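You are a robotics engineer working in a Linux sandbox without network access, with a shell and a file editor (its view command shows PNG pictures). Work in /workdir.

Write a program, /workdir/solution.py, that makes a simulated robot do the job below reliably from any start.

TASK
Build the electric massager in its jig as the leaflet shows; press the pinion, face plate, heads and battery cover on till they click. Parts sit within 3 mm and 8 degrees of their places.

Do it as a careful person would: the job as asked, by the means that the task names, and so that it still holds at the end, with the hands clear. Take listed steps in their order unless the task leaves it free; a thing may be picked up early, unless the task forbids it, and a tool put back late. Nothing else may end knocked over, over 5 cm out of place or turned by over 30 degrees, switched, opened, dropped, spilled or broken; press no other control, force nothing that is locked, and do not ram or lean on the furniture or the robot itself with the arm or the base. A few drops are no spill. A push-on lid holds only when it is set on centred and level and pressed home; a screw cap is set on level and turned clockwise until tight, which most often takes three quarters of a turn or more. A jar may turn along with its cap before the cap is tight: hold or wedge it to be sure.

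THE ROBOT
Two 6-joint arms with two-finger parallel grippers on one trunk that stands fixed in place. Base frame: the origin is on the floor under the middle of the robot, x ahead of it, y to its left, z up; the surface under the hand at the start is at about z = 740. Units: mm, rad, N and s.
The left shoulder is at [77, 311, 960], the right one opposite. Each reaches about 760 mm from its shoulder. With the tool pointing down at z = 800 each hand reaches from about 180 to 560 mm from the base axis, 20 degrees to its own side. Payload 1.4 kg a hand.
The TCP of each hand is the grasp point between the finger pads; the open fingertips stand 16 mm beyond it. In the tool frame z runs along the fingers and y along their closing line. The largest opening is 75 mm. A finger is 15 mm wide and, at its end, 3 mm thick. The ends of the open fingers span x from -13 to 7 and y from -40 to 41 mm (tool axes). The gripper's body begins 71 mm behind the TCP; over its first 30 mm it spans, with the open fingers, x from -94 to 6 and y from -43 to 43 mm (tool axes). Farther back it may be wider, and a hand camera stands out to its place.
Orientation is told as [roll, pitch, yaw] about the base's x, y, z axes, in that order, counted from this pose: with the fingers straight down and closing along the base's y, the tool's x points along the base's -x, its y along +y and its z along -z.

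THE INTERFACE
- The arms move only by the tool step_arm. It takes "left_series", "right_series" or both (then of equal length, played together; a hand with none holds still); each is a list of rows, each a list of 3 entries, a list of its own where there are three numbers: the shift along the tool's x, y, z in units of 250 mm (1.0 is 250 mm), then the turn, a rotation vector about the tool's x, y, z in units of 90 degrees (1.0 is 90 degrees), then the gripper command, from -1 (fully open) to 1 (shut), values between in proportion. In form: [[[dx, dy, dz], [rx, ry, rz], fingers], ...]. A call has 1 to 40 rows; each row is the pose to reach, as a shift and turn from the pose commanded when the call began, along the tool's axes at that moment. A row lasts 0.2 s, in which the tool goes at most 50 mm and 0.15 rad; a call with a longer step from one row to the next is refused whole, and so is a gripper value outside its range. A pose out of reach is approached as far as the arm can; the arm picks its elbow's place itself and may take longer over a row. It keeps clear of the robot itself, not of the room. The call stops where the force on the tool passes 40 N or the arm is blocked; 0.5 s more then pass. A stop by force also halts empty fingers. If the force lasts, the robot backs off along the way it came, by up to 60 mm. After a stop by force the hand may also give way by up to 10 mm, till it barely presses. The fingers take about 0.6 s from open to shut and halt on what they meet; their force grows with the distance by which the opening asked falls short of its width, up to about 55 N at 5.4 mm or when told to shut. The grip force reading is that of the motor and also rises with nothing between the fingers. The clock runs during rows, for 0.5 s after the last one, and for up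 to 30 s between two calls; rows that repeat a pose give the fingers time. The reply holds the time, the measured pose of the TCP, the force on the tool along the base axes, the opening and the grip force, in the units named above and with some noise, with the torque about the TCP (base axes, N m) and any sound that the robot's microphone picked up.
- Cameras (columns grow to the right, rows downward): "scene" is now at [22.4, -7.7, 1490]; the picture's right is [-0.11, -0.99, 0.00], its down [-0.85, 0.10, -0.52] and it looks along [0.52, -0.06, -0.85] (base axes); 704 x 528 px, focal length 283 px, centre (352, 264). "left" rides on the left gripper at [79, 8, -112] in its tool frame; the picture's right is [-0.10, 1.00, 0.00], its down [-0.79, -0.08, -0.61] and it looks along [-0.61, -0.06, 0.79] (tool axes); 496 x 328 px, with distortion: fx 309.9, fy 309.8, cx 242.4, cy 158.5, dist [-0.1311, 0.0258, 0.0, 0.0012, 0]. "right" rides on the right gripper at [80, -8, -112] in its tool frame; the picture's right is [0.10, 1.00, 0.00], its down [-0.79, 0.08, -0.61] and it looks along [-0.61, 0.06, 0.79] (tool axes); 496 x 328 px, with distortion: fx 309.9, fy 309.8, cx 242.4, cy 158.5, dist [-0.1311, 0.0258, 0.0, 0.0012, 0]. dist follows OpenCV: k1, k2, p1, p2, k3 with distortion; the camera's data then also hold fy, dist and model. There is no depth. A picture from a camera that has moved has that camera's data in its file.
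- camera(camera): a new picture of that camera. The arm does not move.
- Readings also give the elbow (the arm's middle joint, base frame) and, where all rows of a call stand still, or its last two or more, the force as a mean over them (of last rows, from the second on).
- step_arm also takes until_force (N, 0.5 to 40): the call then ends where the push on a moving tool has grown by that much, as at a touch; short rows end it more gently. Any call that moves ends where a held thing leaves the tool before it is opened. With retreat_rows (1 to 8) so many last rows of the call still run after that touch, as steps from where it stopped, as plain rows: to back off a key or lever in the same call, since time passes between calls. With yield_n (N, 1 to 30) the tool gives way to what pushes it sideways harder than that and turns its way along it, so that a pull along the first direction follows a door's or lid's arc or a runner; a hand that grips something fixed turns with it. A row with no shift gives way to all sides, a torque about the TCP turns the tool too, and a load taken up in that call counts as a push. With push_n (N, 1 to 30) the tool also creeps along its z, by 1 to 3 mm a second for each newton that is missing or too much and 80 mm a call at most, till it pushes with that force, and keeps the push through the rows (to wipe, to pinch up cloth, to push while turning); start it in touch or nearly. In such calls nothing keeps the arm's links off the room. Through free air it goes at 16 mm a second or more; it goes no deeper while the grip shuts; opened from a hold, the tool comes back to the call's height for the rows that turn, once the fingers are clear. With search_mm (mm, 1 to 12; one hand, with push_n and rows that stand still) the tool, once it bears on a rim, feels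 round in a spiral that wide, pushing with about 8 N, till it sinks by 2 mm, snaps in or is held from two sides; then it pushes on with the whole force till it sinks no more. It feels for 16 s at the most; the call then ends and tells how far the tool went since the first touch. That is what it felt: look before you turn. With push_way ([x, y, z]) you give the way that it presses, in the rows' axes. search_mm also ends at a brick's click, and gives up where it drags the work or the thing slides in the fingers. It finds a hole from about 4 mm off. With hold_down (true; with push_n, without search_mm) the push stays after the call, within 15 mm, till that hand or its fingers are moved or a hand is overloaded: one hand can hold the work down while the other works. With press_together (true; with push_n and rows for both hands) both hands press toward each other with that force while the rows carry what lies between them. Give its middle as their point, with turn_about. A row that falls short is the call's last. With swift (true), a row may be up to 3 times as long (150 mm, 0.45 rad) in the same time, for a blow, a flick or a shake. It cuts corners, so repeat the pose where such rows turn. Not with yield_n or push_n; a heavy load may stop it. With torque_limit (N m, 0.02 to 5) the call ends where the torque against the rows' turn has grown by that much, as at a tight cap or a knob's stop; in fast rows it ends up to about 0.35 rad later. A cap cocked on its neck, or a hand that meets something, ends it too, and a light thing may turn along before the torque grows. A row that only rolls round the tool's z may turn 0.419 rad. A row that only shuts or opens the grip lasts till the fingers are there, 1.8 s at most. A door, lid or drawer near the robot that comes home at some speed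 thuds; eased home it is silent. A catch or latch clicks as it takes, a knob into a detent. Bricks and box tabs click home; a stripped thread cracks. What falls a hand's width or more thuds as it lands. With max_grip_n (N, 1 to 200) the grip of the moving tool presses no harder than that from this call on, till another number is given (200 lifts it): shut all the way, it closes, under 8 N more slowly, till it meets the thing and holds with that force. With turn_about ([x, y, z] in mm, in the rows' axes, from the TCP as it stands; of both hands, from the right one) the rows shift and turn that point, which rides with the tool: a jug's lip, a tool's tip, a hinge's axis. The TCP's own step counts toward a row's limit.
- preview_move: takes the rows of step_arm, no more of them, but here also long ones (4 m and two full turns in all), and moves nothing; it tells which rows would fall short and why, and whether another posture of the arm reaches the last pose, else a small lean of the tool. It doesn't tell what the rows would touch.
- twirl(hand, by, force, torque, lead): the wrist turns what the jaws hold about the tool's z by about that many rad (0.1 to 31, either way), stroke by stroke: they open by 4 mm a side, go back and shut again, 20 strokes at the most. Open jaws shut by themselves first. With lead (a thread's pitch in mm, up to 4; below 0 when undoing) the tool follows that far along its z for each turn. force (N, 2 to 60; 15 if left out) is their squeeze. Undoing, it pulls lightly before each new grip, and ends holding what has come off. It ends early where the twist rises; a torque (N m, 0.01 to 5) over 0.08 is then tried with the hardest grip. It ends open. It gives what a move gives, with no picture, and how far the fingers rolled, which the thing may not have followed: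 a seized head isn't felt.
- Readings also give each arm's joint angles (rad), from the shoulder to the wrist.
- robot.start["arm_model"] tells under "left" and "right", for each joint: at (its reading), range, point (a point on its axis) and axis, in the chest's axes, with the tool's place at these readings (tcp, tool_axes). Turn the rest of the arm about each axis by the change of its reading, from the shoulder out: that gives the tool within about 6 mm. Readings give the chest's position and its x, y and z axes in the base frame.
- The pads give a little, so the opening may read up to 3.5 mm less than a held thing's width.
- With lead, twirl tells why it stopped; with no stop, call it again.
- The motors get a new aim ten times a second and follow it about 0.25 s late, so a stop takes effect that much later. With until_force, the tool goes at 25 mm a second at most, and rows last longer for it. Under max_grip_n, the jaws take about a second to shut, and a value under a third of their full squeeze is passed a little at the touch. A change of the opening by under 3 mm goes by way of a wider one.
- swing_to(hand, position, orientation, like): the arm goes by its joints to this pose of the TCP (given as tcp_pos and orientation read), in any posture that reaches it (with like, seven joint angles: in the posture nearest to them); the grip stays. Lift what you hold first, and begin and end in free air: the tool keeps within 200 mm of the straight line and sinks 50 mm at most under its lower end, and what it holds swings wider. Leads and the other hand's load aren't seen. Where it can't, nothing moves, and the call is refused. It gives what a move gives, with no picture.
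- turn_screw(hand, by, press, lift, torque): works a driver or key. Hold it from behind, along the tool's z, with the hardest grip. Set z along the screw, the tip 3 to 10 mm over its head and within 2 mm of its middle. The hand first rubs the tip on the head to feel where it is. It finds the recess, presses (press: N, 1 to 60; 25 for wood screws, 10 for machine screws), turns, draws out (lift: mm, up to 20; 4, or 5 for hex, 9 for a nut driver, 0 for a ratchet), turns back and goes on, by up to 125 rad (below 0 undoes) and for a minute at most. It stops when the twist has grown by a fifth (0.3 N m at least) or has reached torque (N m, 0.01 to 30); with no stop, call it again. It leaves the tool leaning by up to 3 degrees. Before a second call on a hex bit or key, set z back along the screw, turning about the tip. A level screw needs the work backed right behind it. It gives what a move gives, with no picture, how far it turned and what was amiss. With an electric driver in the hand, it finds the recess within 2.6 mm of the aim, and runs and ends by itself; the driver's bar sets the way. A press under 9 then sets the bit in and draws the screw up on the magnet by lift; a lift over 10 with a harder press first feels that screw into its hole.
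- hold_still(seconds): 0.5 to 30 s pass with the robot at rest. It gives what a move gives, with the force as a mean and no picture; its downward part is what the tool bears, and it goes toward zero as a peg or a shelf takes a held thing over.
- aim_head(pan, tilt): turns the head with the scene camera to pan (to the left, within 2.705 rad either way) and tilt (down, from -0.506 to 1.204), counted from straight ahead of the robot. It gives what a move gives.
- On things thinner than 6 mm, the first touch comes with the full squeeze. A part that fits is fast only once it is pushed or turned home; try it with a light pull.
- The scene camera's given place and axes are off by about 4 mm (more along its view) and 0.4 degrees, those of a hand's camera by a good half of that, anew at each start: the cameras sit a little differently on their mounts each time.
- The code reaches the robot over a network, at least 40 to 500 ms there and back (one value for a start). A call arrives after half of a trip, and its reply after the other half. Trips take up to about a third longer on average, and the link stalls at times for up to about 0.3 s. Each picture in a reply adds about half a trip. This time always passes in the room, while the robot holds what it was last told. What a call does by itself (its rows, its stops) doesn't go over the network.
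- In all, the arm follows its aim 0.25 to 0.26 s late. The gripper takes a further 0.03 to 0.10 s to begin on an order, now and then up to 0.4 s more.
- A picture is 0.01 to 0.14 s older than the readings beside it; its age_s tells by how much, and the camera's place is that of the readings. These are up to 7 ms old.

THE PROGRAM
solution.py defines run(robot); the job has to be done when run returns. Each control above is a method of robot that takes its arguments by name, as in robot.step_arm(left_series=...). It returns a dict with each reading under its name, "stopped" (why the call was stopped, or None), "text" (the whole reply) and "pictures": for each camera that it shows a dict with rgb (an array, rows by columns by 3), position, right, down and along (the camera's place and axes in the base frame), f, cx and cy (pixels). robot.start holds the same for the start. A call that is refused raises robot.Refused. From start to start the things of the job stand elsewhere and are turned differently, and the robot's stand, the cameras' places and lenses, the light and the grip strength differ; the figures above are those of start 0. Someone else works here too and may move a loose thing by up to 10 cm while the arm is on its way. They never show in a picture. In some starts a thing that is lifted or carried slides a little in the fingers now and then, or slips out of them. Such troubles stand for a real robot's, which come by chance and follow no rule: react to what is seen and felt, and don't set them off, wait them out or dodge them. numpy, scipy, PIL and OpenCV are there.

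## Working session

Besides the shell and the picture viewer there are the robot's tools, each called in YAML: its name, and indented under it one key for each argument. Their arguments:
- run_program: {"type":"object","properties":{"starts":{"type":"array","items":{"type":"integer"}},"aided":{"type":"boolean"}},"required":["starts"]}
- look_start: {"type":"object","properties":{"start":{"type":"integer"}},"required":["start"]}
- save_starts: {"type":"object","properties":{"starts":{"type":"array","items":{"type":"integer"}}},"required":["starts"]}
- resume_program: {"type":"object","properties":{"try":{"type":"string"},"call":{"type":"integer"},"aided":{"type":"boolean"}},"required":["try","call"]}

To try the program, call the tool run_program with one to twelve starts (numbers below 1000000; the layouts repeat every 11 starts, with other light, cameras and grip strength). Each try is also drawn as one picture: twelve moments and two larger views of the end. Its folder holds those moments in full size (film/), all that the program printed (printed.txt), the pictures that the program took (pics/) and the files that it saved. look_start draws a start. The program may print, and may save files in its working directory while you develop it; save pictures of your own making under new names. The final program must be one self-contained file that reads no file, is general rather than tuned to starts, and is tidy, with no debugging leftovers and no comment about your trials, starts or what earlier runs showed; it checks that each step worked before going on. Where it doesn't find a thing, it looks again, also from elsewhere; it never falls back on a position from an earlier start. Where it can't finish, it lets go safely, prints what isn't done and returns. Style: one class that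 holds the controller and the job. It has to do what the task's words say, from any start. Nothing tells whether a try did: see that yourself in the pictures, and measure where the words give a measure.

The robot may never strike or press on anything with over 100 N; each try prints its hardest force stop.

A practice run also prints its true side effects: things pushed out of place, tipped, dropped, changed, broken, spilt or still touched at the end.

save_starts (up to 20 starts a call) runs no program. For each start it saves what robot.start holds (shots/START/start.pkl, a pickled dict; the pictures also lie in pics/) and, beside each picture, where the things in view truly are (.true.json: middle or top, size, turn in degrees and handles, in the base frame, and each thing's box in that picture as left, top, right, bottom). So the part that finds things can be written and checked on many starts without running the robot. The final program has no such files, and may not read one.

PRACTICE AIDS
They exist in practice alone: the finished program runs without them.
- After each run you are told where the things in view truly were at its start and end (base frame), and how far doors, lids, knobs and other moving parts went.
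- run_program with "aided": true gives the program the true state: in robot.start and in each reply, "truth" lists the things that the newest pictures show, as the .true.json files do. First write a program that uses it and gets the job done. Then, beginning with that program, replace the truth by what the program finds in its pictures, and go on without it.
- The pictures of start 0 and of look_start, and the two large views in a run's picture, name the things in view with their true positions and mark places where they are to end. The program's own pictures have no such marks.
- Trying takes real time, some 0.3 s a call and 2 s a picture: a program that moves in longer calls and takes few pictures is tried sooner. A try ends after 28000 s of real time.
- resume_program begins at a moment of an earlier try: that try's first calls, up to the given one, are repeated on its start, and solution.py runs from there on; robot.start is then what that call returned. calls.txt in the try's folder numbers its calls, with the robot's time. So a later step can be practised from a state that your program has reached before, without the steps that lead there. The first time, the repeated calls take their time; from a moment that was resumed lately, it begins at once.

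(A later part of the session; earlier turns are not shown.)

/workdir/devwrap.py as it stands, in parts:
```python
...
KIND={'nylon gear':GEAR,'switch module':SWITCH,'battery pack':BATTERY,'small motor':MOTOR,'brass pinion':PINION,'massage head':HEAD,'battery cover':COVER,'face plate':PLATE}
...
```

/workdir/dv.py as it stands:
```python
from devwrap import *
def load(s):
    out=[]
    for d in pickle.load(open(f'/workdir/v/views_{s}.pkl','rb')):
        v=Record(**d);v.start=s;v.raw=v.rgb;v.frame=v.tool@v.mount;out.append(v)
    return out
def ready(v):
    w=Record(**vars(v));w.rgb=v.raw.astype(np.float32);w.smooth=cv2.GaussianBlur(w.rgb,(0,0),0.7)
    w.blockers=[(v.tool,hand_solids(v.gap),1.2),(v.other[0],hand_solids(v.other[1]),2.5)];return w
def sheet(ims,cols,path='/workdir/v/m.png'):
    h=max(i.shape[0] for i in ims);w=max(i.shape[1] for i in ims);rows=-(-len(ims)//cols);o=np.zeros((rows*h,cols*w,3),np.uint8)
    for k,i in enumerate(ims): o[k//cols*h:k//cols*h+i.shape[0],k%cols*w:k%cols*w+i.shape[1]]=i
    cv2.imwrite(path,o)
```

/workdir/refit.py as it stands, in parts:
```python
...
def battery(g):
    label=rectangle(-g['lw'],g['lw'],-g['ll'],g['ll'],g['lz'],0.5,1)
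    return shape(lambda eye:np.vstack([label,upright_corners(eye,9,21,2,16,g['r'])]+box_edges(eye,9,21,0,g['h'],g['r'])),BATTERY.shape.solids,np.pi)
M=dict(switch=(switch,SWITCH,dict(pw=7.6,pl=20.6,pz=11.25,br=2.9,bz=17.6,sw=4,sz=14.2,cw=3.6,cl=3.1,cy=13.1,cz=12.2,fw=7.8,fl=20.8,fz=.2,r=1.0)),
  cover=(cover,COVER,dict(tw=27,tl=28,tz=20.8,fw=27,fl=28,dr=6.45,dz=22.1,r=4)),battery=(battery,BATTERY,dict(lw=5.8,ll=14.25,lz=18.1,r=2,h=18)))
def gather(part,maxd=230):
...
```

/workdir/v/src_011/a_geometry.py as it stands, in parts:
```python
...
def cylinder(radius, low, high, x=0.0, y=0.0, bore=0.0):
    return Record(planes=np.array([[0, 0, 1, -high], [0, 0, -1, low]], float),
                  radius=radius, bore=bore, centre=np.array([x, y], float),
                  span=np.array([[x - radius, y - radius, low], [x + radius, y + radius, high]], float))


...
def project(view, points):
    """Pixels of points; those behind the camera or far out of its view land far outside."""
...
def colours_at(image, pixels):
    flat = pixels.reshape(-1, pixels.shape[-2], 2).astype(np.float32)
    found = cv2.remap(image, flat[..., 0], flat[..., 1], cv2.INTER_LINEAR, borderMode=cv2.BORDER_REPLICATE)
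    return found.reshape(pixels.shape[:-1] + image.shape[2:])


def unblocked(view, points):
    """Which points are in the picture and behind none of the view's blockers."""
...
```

View /workdir/v/m.png

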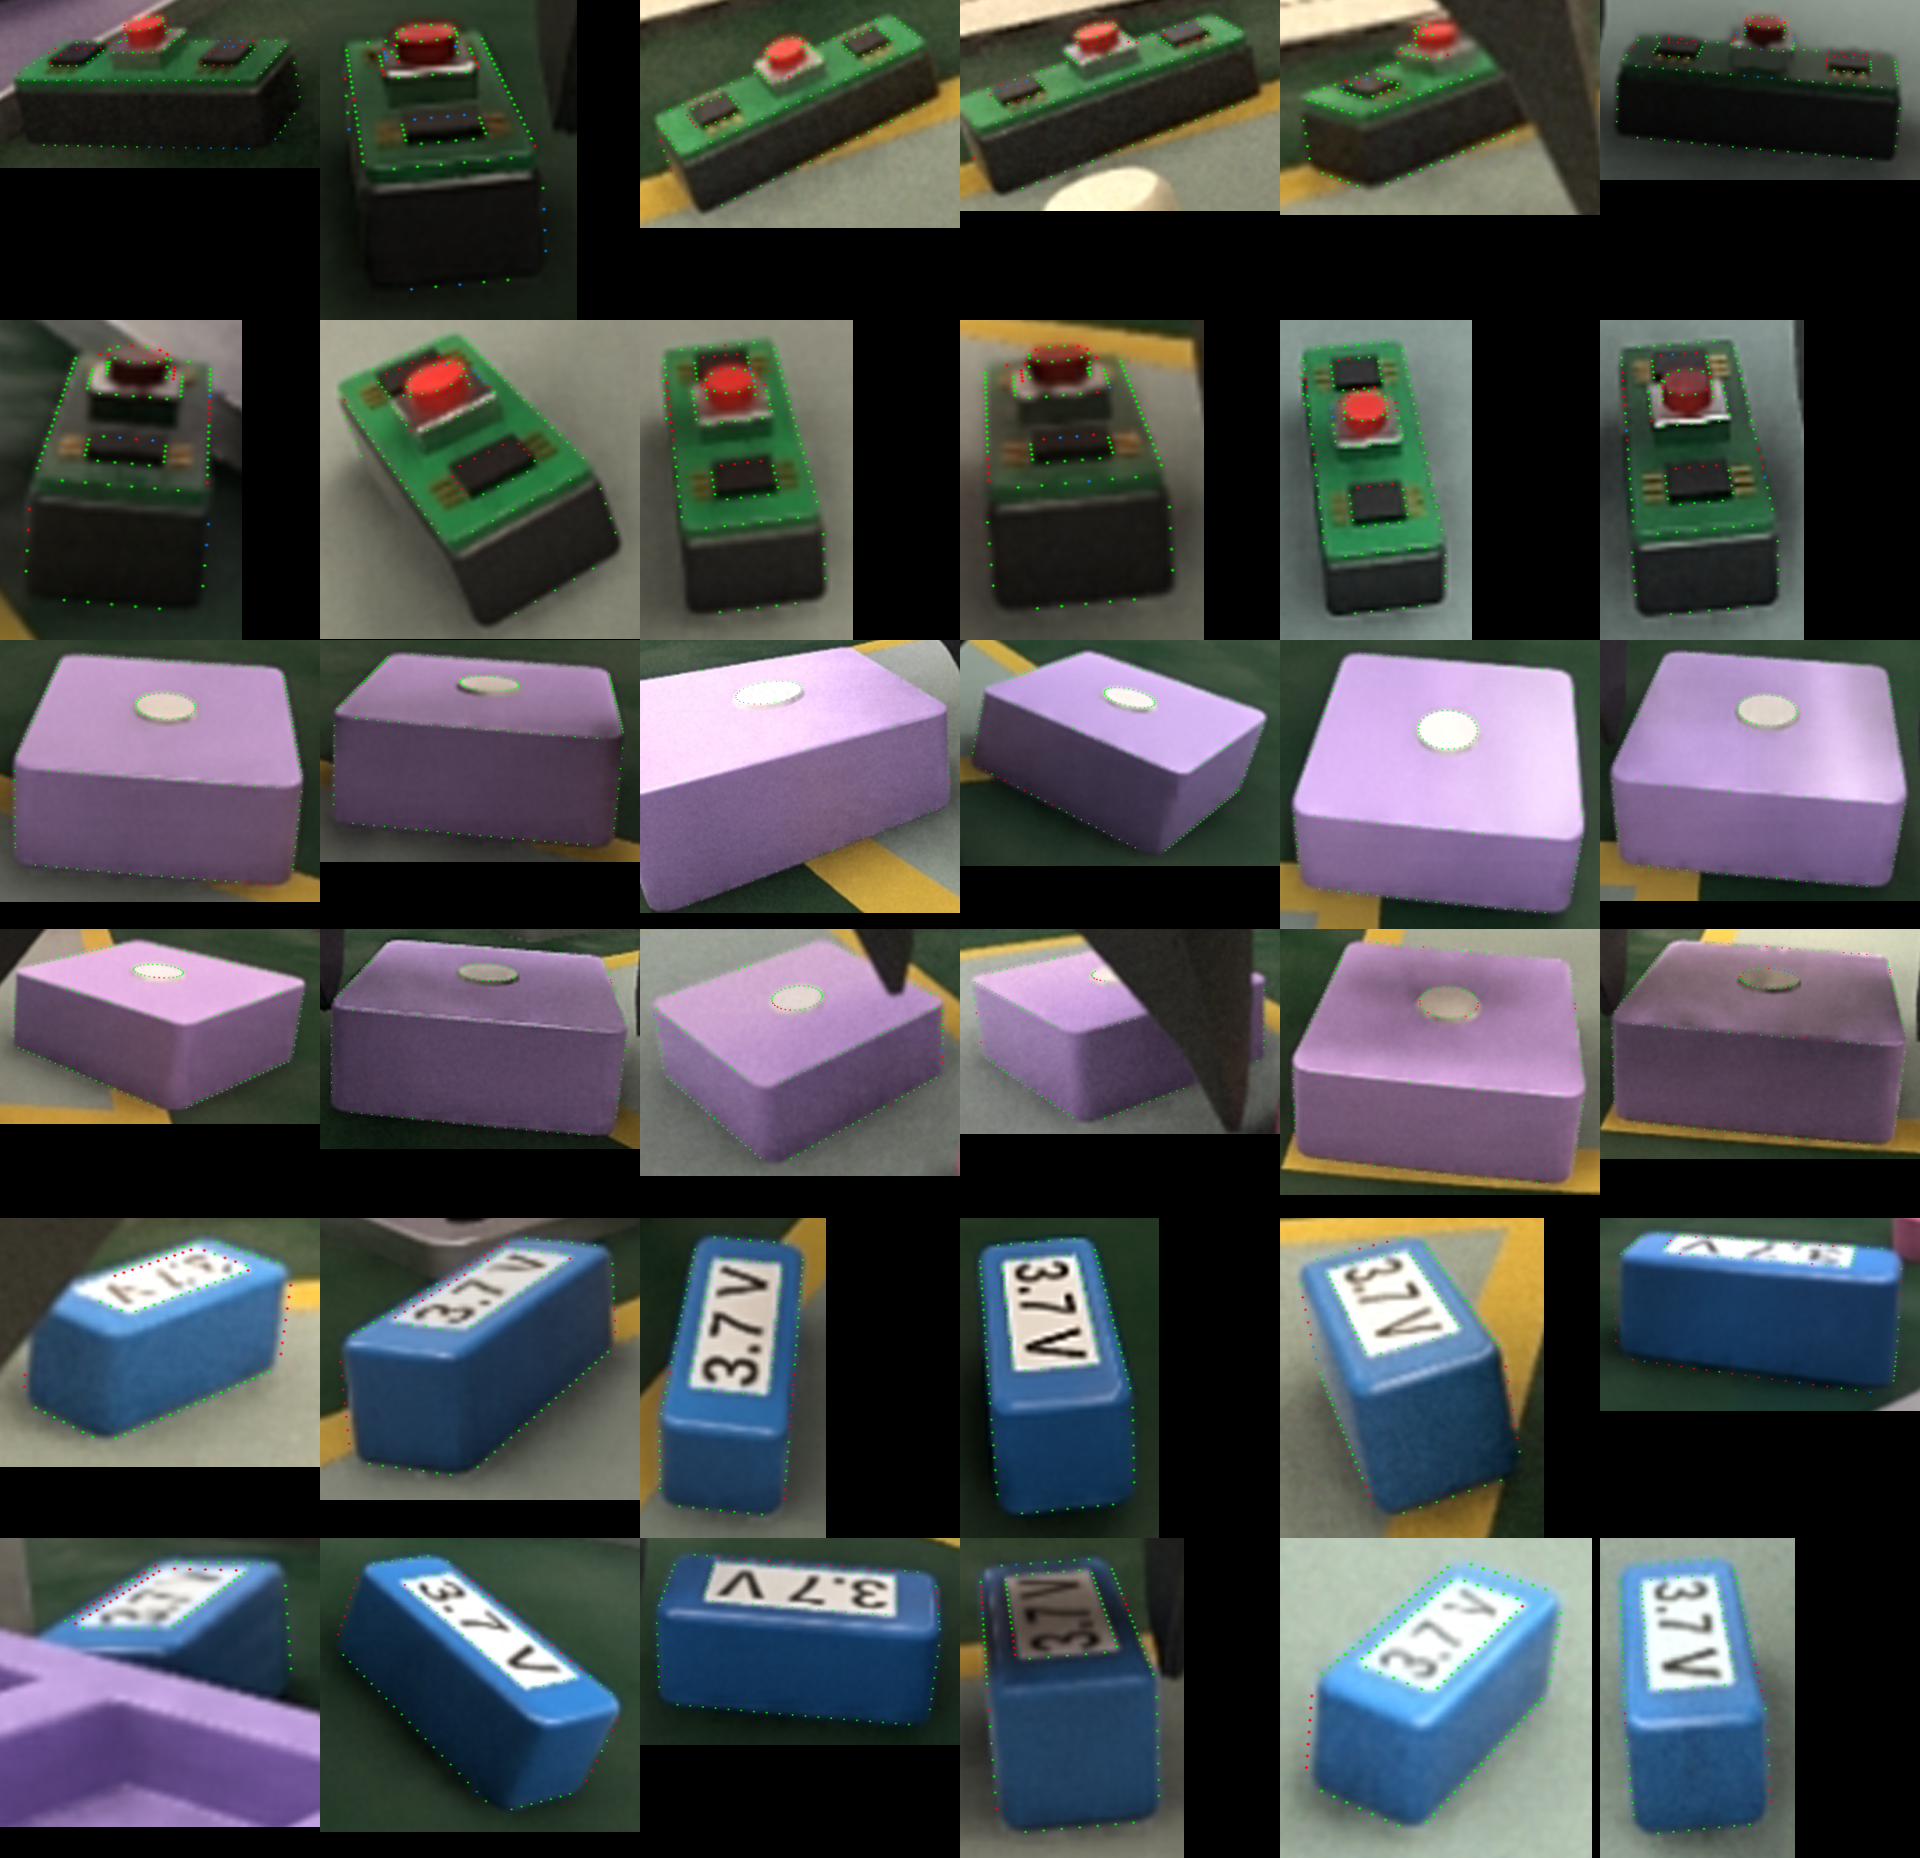

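```bash
cd /workdir && sed -i "s/upright_corners(eye,9,21,2,16,g\['r'\])/upright_corners(eye,9,21,2,16,g['ru'])/; s/dict(lw=5.8,ll=14.25,lz=18.1,r=2,h=18)/dict(lw=5.7,ll=14.35,lz=18.3,r=1.6,ru=3,h=18.1)/" refit.py && (timeout 400 python3 refit.py battery > v/bat.txt &) ; cat > an15.py <<'E'
from dv import *
PR={HEAD.name:(10,7),GEAR.name:(4,9),PLATE.name:(8,30),COVER.name:(12,14),BATTERY.name:(6,5),SWITCH.name:(16.5,1),PINION.name:(5,5),MOTOR.name:(16,7)}
S={k:[] for k in PR};crops={k:[] for k in PR};rng=np.random.default_rng(0)
for s in range(12,23):
    for v in [v for v in load(s) if v.caller in('search','pick')][::3]:
        w=ready(v);w.blockers.append((v.jig,JIG.solids+[cylinder(47,0,90)],0.5));ref=np.percentile(w.rgb[180:330:4,::4].min(-1),50)
        for t in v.truth:
            p=KIND.get(t['name'])
            if not p or abs(t['foot_top_z'][0]-740)>1: continue
            z,r=PR[p.name];c=np.array([*t['centre'][:2],740+z]);d=np.linalg.norm(c-w.frame[:3,3])
            if d>470 or not unblocked(w,c+np.array([[0,0,0],[0,12,0],[0,-12,0.]])).all(): continue
            px=project(w,c)
            if p is SWITCH:
                g=np.stack(np.meshgrid(*[np.arange(-6,7.)]*2),-1).reshape(-1,2);col=colours_at(w.smooth,(px+g)[None])[0];col=col[np.argmax(col[:,0]-col[:,1])]
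            else: col=np.median(colours_at(w.smooth,(px+rng.normal(0,.5,(15,2))*r*310/d)[None])[0],0)
            S[p.name].append([*np.log((col[[0,2]]+8)/(col[1]+8)),col.max()])
            if p in(MOTOR,PINION,SWITCH) and d>250: crops[p.name].append(cv2.resize(cv2.getRectSubPix(v.raw,(48,48),tuple(map(float,px)))[::-1,::-1,::-1],(120,120),interpolation=cv2.INTER_CUBIC))
for k,a in S.items(): print(k,len(a),*[np.percentile(np.array(a)[:,j],[2,15,50,85,98]).round(2) for j in range(3)])
sheet(sum([c[::max(1,len(c)//32)][:32]+[c[0]*0]*(32-len(c[::max(1,len(c)//32)][:32])) for c in crops.values() if c],[]),16)
E
python3 an15.py
```

```text
head 120 [0.54 0.59 0.63 0.66 0.72] [0.11 0.15 0.2  0.23 0.28] [ 59.2  113.21 153.5  183.66 204.72]
gear 101 [-0.01  0.03  0.09  0.12  0.14] [-0.23 -0.2  -0.17 -0.11 -0.07] [119.32 152.45 194.05 225.65 245.13]
face plate 20 [-0.01  0.    0.02  0.06  0.08] [-0.07 -0.04 -0.02  0.    0.04] [103.29 221.07 247.41 254.32 254.55]
battery cover 21 [0.14 0.16 0.2  0.24 0.28] [0.1  0.21 0.27 0.32 0.38] [103.4  113.4  186.39 251.17 254.02]
battery 40 [-0.84 -0.72 -0.53 -0.37  0.03] [0.15 0.24 0.34 0.41 0.48] [ 64.52  87.84 111.84 201.08 244.49]
switch 28 [0.53 0.67 0.87 1.03 1.25] [-0.25 -0.16 -0.14 -0.1  -0.02] [ 73.11 151.87 206.18 241.79 251.81]
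pinion 27 [0.29 0.33 0.38 0.42 0.47] [-1.55 -1.44 -1.26 -0.96 -0.85] [ 78.11  92.75 117.07 138.02 167.96]
motor 12 [-0.28 -0.16 -0.08  0.01  0.05] [-0.28 -0.26 -0.18 -0.09 -0.07] [ 47.17  48.82  81.85 131.67 136.64]
```

View /workdir/v/m.png

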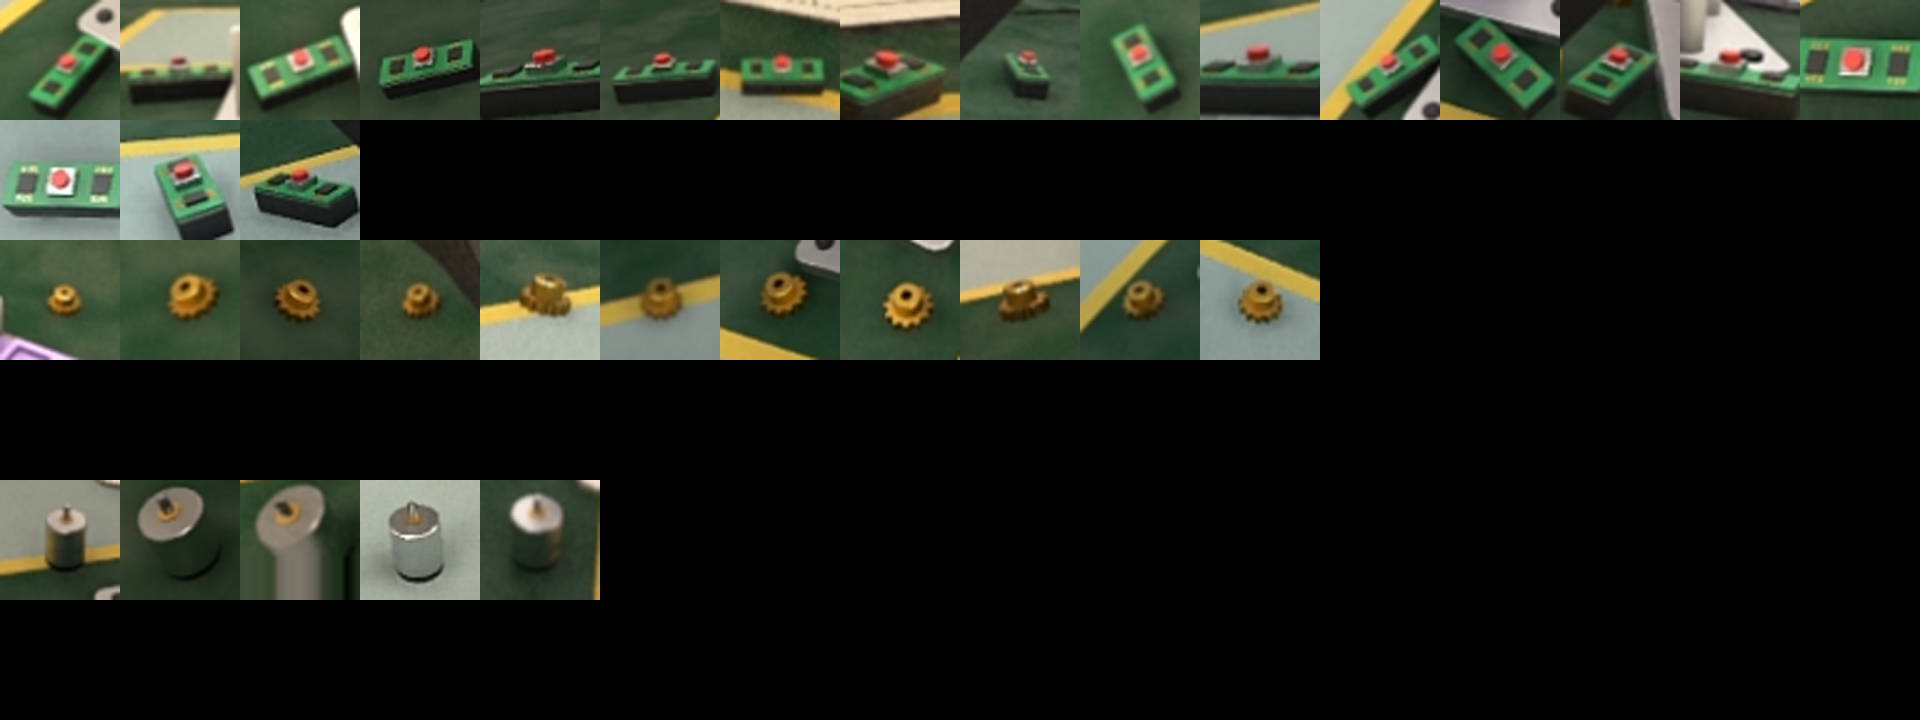

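```bash
cd /workdir && ls && wc -l src/*.py *.py && cat src/a_geometry.py
```

```text
__pycache__
an1.py
an10.py
an11.py
an12.py
an13.py
an14.py
an15.py
an2.py
an3.py
an4.py
an5.py
an6.py
an7.py
an8.py
an9.py
ba0.py
cal_fing.py
cal_jig.py
cal_parts.py
core.py
data.py
dbg.py
dev0.py
devwrap.py
dv.py
exp1.py
geo.py
kin.py
mkstate.py
mkviews.py
mont.py
pics
refit.py
runs
shots
solution.py
src
start0
tplan.py
truth.py
v
   363 src/a_geometry.py
   275 src/b_shapes.py
   124 src/c_arm.py
   692 src/e_job.py
    23 an1.py
    15 an10.py
    15 an11.py
    13 an12.py
    18 an13.py
     7 an14.py
    19 an15.py
    12 an2.py
    15 an3.py
    17 an4.py
    23 an5.py
    28 an6.py
    12 an7.py
    15 an8.py
    20 an9.py
    45 ba0.py
    46 cal_fing.py
    41 cal_jig.py
   107 cal_parts.py
     3 core.py
    12 data.py
    49 dbg.py
    51 dev0.py
    82 devwrap.py
    13 dv.py
    35 exp1.py
   333 geo.py
    35 kin.py
    15 mkstate.py
    21 mkviews.py
    17 mont.py
    52 refit.py
    23 solution.py
    26 tplan.py
    10 truth.py
  2722 total
import functools
import itertools
from types import SimpleNamespace as Record

import cv2
import numpy as np
from scipy.linalg import block_diag
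from scipy.spatial import ConvexHull
from scipy.spatial.distance import cdist
from scipy.spatial.transform import Rotation

# ---------------------------------------------------------------- poses (4x4, mm)

X, Y, Z = np.eye(3)


def turn(vector):
    return cv2.Rodrigues(np.asarray(vector, float))[0]


def rotvec(matrix):
    return Rotation.from_matrix(matrix[:3, :3]).as_rotvec()


def pose(position=(0, 0, 0), rotation=np.eye(3)):
    result = np.eye(4)
    result[:3, :3], result[:3, 3] = rotation, position
    return result


def upright(position, yaw=0.0):
    return pose(position, turn(Z * yaw))


def inverse(frame):
    return pose(-frame[:3, :3].T @ frame[:3, 3], frame[:3, :3].T)


def carry(frame, points):
    return np.asarray(points, float) @ frame[:3, :3].T + frame[:3, 3]


def nudged(frame, step):
    """The frame shifted by step[:3] and turned about its own origin by step[3:]."""
    return pose(frame[:3, 3] + step[:3], turn(step[3:]) @ frame[:3, :3])


def difference(frame, other):
    """The step that takes other to frame."""
    return np.r_[frame[:3, 3] - other[:3, 3], rotvec(frame[:3, :3] @ other[:3, :3].T)]


def raised(frame, height):
    return pose(Z * height) @ frame


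def yaw_of(frame):
    return np.arctan2(frame[1, 0] - frame[0, 1], frame[0, 0] + frame[1, 1])


def tilt_of(frame):
    return np.arccos(np.clip(frame[2, 2], -1, 1))


def wrapped(angle, period=2 * np.pi):
    return (angle + period / 2) % period - period / 2


def unit(vectors):
    return vectors / np.maximum(np.linalg.norm(vectors, axis=-1, keepdims=True), 1e-9)


# ---------------------------------------------------------------- solids


def cylinder(radius, low, high, x=0.0, y=0.0, bore=0.0):
    return Record(planes=np.array([[0, 0, 1, -high], [0, 0, -1, low]], float),
                  radius=radius, bore=bore, centre=np.array([x, y], float),
                  span=np.array([[x - radius, y - radius, low], [x + radius, y + radius, high]], float))


def block(x0, x1, y0, y1, low, high):
    planes = [[1, 0, 0, -x1], [-1, 0, 0, x0], [0, 1, 0, -y1], [0, -1, 0, y0],
              [0, 0, 1, -high], [0, 0, -1, low]]
    return Record(planes=np.array(planes, float), radius=0.0, span=np.array([[x0, y0, low], [x1, y1, high]], float))


def hull(points):
    return Record(planes=np.unique(ConvexHull(points).equations.round(6), axis=0), radius=0.0,
                  span=np.array([np.min(points, 0), np.max(points, 0)]))


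def bounds_of(solids):
    corners = np.vstack([solid.span for solid in solids])
    return block(*np.array([corners.min(0), corners.max(0)]).T.ravel())


def round_span(start, way, centre, radius):
    """Where the rays start + t * way enter and leave an endless upright cylinder."""
    offset, flat = start[:, :2] - centre, way[:, :2]
    a = (flat ** 2).sum(1) + 1e-12
    b = (offset * flat).sum(1)
    root = np.sqrt(np.maximum(b * b - a * ((offset ** 2).sum(1) - radius ** 2), 0))
    return (-b - root) / a, (-b + root) / a


def hidden(points, eye, solids, grow):
    """Which points the solids, grown by that much, hide from the eye."""
    way = eye - points
    result = np.zeros(len(points), bool)
    for solid in solids:
        normals = solid.planes[:, :3].T
        rate = way @ normals + 1e-12
        cross = -(points @ normals + solid.planes[:, 3] - grow) / rate
        enter = np.where(rate < 0, cross, 0).max(1).clip(0)
        leave = np.where(rate > 0, cross, 1).min(1).clip(max=1)
        if solid.radius:
            first, last = round_span(points, way, solid.centre, solid.radius + grow)
            enter, leave = np.maximum(enter, first), np.minimum(leave, last)
            if solid.bore:
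                first, last = round_span(points, way, solid.centre, solid.bore - grow)
                leave = np.where((first <= enter) & (last >= leave), enter, leave)
        result |= leave > enter + 1e-6
    return result


def clearance(points, solids):
    """About how far each point is from the nearest solid; below zero inside."""
    result = np.full(points.shape[:-1], np.inf)
    for solid in solids:
        gap = (points @ solid.planes[:, :3].T + solid.planes[:, 3]).max(-1)
        if solid.radius:
            out = np.linalg.norm(points[..., :2] - solid.centre, axis=-1)
            gap = np.maximum(gap, out - solid.radius)
            if solid.bore:
                gap = np.maximum(gap, solid.bore - out)
        result = np.minimum(result, gap)
    return result


# ---------------------------------------------------------------- edges
# An edge sample is a row: point (3), direction along the edge (3), direction across it
# towards its outer side (3), and tone: 1 if the inner side is the brighter, -1 if it is
# the darker, 0 if either may be.


def samples(points, along, out, tone):
    points = np.asarray(points, float)
    return np.hstack([points, np.broadcast_to(along, points.shape),
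                      np.broadcast_to(out, points.shape), np.full((len(points), 1), tone)])


def ring(radius, z, x=0.0, y=0.0, tone=0, spacing=2.0):
    count = max(12, int(2 * np.pi * radius / spacing) // 4 * 4)
    angle = (np.arange(count) + 0.5) * 2 * np.pi / count
    out = np.c_[np.cos(angle), np.sin(angle), 0 * angle]
    return samples(out * radius + [x, y, z], np.cross(Z, out), out, tone)


def line(start, end, out, tone=0, spacing=2.0):
    start, end = np.array(start, float), np.array(end, float)
    count = max(1, round(np.linalg.norm(end - start) / spacing))
    share = (np.arange(count)[:, None] + 0.5) / count
    return samples(start + share * (end - start), unit(end - start), out, tone)


def rectangle(x0, x1, y0, y1, z, corner, tone=0, spacing=2.0):
    return np.vstack(
        [line((x, y0 + corner, z), (x, y1 - corner, z), out, tone, spacing) for x, out in ((x0, -X), (x1, X))]
        + [line((x0 + corner, y, z), (x1 - corner, y, z), out, tone, spacing) for y, out in ((y0, -Y), (y1, Y))])


def flanks(eye, radius, low, high, x=0.0, y=0.0, tone=0, spacing=1.5):
    """The two outlines of an upright cylinder as seen from the eye."""
    to_eye = np.array([eye[0] - x, eye[1] - y])
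    spread = np.arccos(min(1.0, radius / max(np.linalg.norm(to_eye), 1e-6)))
    result = []
    for angle in np.arctan2(to_eye[1], to_eye[0]) + np.array([-spread, spread]):
        out = np.array([np.cos(angle), np.sin(angle), 0])
        foot = out * radius + [x, y, 0]
        result.append(line(foot + Z * low, foot + Z * high, out, tone, spacing))
    return np.vstack(result)


# ---------------------------------------------------------------- pictures


def make_view(picture):
    """A picture with its lens and its camera's frame (x right, y down, z along the view)."""
    axes = np.array([picture["right"], picture["down"], picture["along"]]).T
    rgb = np.asarray(picture["rgb"], np.float32)
    return Record(rgb=rgb, smooth=cv2.GaussianBlur(rgb, (0, 0), 0.7), blockers=[],
                  frame=pose(picture["position"], Rotation.from_matrix(axes).as_matrix()),
                  focal=np.array([picture["f"], picture.get("fy", picture["f"])], float),
                  centre=np.array([picture["cx"], picture["cy"]], float) - 0.5,
                  lens=np.array(picture.get("dist", np.zeros(5)), float))


def project(view, points):
    """Pixels of points; those behind the camera or far out of its view land far outside."""
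    local = (np.asarray(points, float) - view.frame[:3, 3]) @ view.frame[:3, :3]
    depth = np.maximum(local[..., 2], 1e-3)
    x, y = local[..., 0] / depth, local[..., 1] / depth
    k1, k2, p1, p2, k3 = view.lens
    r2 = np.minimum(x * x + y * y, 2.0)
    scale = 1 + r2 * (k1 + r2 * (k2 + r2 * k3))
    xy = np.clip(x * y, -2, 2)
    bent = np.stack([x * scale + 2 * p1 * xy + p2 * (r2 + 2 * np.minimum(x * x, 2)),
                     y * scale + 2 * p2 * xy + p1 * (r2 + 2 * np.minimum(y * y, 2))], -1)
    return np.clip(bent * view.focal + view.centre, -1e4, 1e4)


def in_picture(view, pixels, margin=0.0):
    size = np.array(view.rgb.shape[1::-1]) - 1
    return ((pixels >= margin) & (pixels <= size - margin)).all(-1)


def colours_at(image, pixels):
    flat = pixels.reshape(-1, pixels.shape[-2], 2).astype(np.float32)
    found = cv2.remap(image, flat[..., 0], flat[..., 1], cv2.INTER_LINEAR, borderMode=cv2.BORDER_REPLICATE)
    return found.reshape(pixels.shape[:-1] + image.shape[2:])


def unblocked(view, points):
    """Which points are in the picture and behind none of the view's blockers."""
    free = in_picture(view, project(view, points), 3)
    for frame, solids, grow in view.blockers:
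        back = inverse(frame)
        local, eye = carry(back, points), carry(back, view.frame[:3, 3])
        risk = free & hidden(local, eye, [bounds_of(solids)], grow)
        if risk.any():
            free[risk] = ~hidden(local[risk], eye, solids, grow)
    return free


def visible_edges(view, shape, frame):
    """A shape's edge samples and which of them the view shows."""
    eye = carry(inverse(frame), view.frame[:3, 3])
    edges = shape.edges(eye)
    seen = ~hidden(edges[:, :3], eye, shape.solids, -0.35)
    seen[seen] = unblocked(view, carry(frame, edges[seen, :3]))
    return edges, seen


def edges_in_picture(view, edges, frame):
    """Pixel, direction along and outward direction of each edge sample."""
    points = carry(frame, edges[:, :3])
    pixels = project(view, points)
    along = unit(project(view, points + 0.1 * edges[:, 3:6] @ frame[:3, :3].T) - pixels)
    out = project(view, points + 0.1 * edges[:, 6:9] @ frame[:3, :3].T) - pixels
    across = along[:, ::-1] * [1, -1]
    return pixels, along, across * np.where((across * out).sum(1) < 0, -1, 1)[:, None]


STRIDE = 0.5


def edge_profiles(view, pixels, along, across, tone, reach):
    """How sharply the colour changes across each sample, every STRIDE px within the reach."""
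    steps = np.arange(-round(reach / STRIDE) - 1, round(reach / STRIDE) + 2) * STRIDE
    track = pixels[:, None] + steps[None, :, None] * across[:, None]
    colour = sum(colours_at(view.smooth, track + side * along[:, None]) for side in (-1, 0, 1)) / 3
    slope = (colour[:, :-2] - colour[:, 2:]) / (2 * STRIDE)
    strength = np.sqrt((slope ** 2).mean(-1))
    return strength * np.where(slope.mean(-1) * tone[:, None] < 0, 0.15, 1.0)


def nearest_edges(profiles, spread):
    """For each profile the offset (px) of its best edge, near ones preferred, and its weight."""
    middle = (profiles.shape[1] - 1) // 2
    inner = profiles[:, 1:-1]
    peak = (inner >= profiles[:, :-2]) & (inner > profiles[:, 2:])
    offsets = (np.arange(1, profiles.shape[1] - 1) - middle) * STRIDE
    merit = peak * np.sqrt(inner) * np.exp(-0.5 * (offsets / spread) ** 2)
    best = merit.argmax(1)
    rows = np.arange(len(best))
    before, top, after = (profiles[rows, best + k] for k in range(3))
    shift = 0.5 * (before - after) / np.minimum(before - 2 * top + after, -1e-6)
    weight = (merit[rows, best] > 0) * top ** 2 / (top ** 2 + 36.0)
    return offsets[best] + np.clip(shift, -1, 1) * STRIDE, weight


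def edge_rates(view, edges, frame, across):
    """How far each sample moves across its edge (px) for a step of the frame."""
    points = carry(frame, edges[:, :3])
    pixels = project(view, points)
    push = np.stack([((project(view, points + 0.01 * axis) - pixels) * across).sum(1) for axis in np.eye(3)], 1) * 100
    return np.hstack([push, np.cross(points - frame[:3, 3], push)])


def fit(shape, views, frame, prior, trust, spreads=(2.5, 1.8, 1.2, 0.9, 0.7, 0.7)):
    """Moves the frame till the shape's edges lie on those of the views.

    With no shape, each view has its own. trust is the information matrix of the prior frame. Gives the frame, the share of the
    edges that were found, their number and the information that they hold.
    """
    shown = []
    for view in views:
        edges, seen = visible_edges(view, shape or view.shape, frame)
        if seen.sum() >= 4:
            shown.append((view, edges[seen]))
    if not shown:
        return Record(frame=frame, match=0.0, count=0, information=np.zeros((6, 6)))
    for spread in spreads:
        rates, offsets, weights = [], [], []
        for view, edges in shown:
            pixels, along, across = edges_in_picture(view, edges, frame)
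            offset, weight = nearest_edges(edge_profiles(view, pixels, along, across, edges[:, 9], 2 * spread + 1), spread)
            rates.append(edge_rates(view, edges, frame, across))
            offsets.append(offset)
            weights.append(weight)
        rates, offsets, weights = np.vstack(rates), np.concatenate(offsets), np.concatenate(weights)
        step, pull = np.zeros(6), trust @ difference(prior, frame)
        for _ in range(4):
            agree = weights / (1 + ((offsets - rates @ step) / (0.7 * spread)) ** 2) ** 2
            information = rates.T @ (rates * agree[:, None])
            step = np.linalg.solve(information + trust, rates.T @ (agree * offsets) + pull)
        frame = nudged(frame, step)
    left = offsets - rates @ step
    return Record(frame=frame, match=float(np.mean(weights * np.exp(-0.5 * (left / 0.7) ** 2))),
                  count=len(left), information=information)


def best_shifts(view, shape, frame, reach, count):
    """The frames, shifted across the view by up to reach px, at which the edges match best."""
    edges, seen = visible_edges(view, shape, frame)
    if seen.sum() < 4:
        return []
    edges = edges[seen][::max(1, seen.sum() // 250)]
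    pixels, along, across = edges_in_picture(view, edges, frame)
    steps = np.arange(-round(reach), round(reach) + 1.0)
    shifts = np.stack(np.meshgrid(steps, steps), -1)
    track = pixels[:, None] + shifts.reshape(1, -1, 2)
    slope = colours_at(view.smooth, track - 0.7 * across[:, None]) - colours_at(view.smooth, track + 0.7 * across[:, None])
    strength = (slope ** 2).mean(-1) * np.where(slope.mean(-1) * edges[:, 9:] < 0, 0.02, 1.0)
    score = np.sqrt(strength / (strength + 300.0)).mean(0).reshape(shifts.shape[:2]).astype(np.float32)
    peaks = score >= cv2.dilate(score, np.ones((3, 3)))
    order = np.argsort(-score[peaks])[:count]
    depth = (carry(frame, edges[:, :3].mean(0)) - view.frame[:3, 3]) @ view.frame[:3, 2]
    return [(float(value), pose(view.frame[:3, :2] @ (shift / view.focal * depth)) @ frame)
            for value, shift in zip(score[peaks][order], shifts[peaks][order])]


def trust_of(*deviations):
    """An information matrix from three deviations in mm and three in degrees."""
    return np.diag(1 / (np.array(deviations, float) * np.repeat([1, np.pi / 180], 3)) ** 2)


def moved_edges(edges, frame):
    return np.hstack([carry(frame, edges[:, :3]), edges[:, 3:6] @ frame[:3, :3].T, edges[:, 6:9] @ frame[:3, :3].T, edges[:, 9:]])


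def locate(shape, view, frame, reach, trust, yaws=(0.0,), slack=1.0):
    """The best fit of a shape within reach px of where the frame puts it, at any of these turns."""
    starts = [start for yaw in yaws for start in best_shifts(view, shape, frame @ upright(0 * Z, yaw), reach, 3)]
    starts.sort(key=lambda start: -start[0])
    best = Record(frame=frame, match=0.0, count=0)
    for score, start in starts[:4]:
        if score > 0.85 * starts[0][0] or best.match < 0.4:
            if slack > 1:
                start = fit(shape, [view], start, start, trust, (5, 4, 3, 3, 2.5, 2)).frame
            best = max(best, fit(shape, [view], start, start, trust), key=lambda found: found.match)
    return best
```

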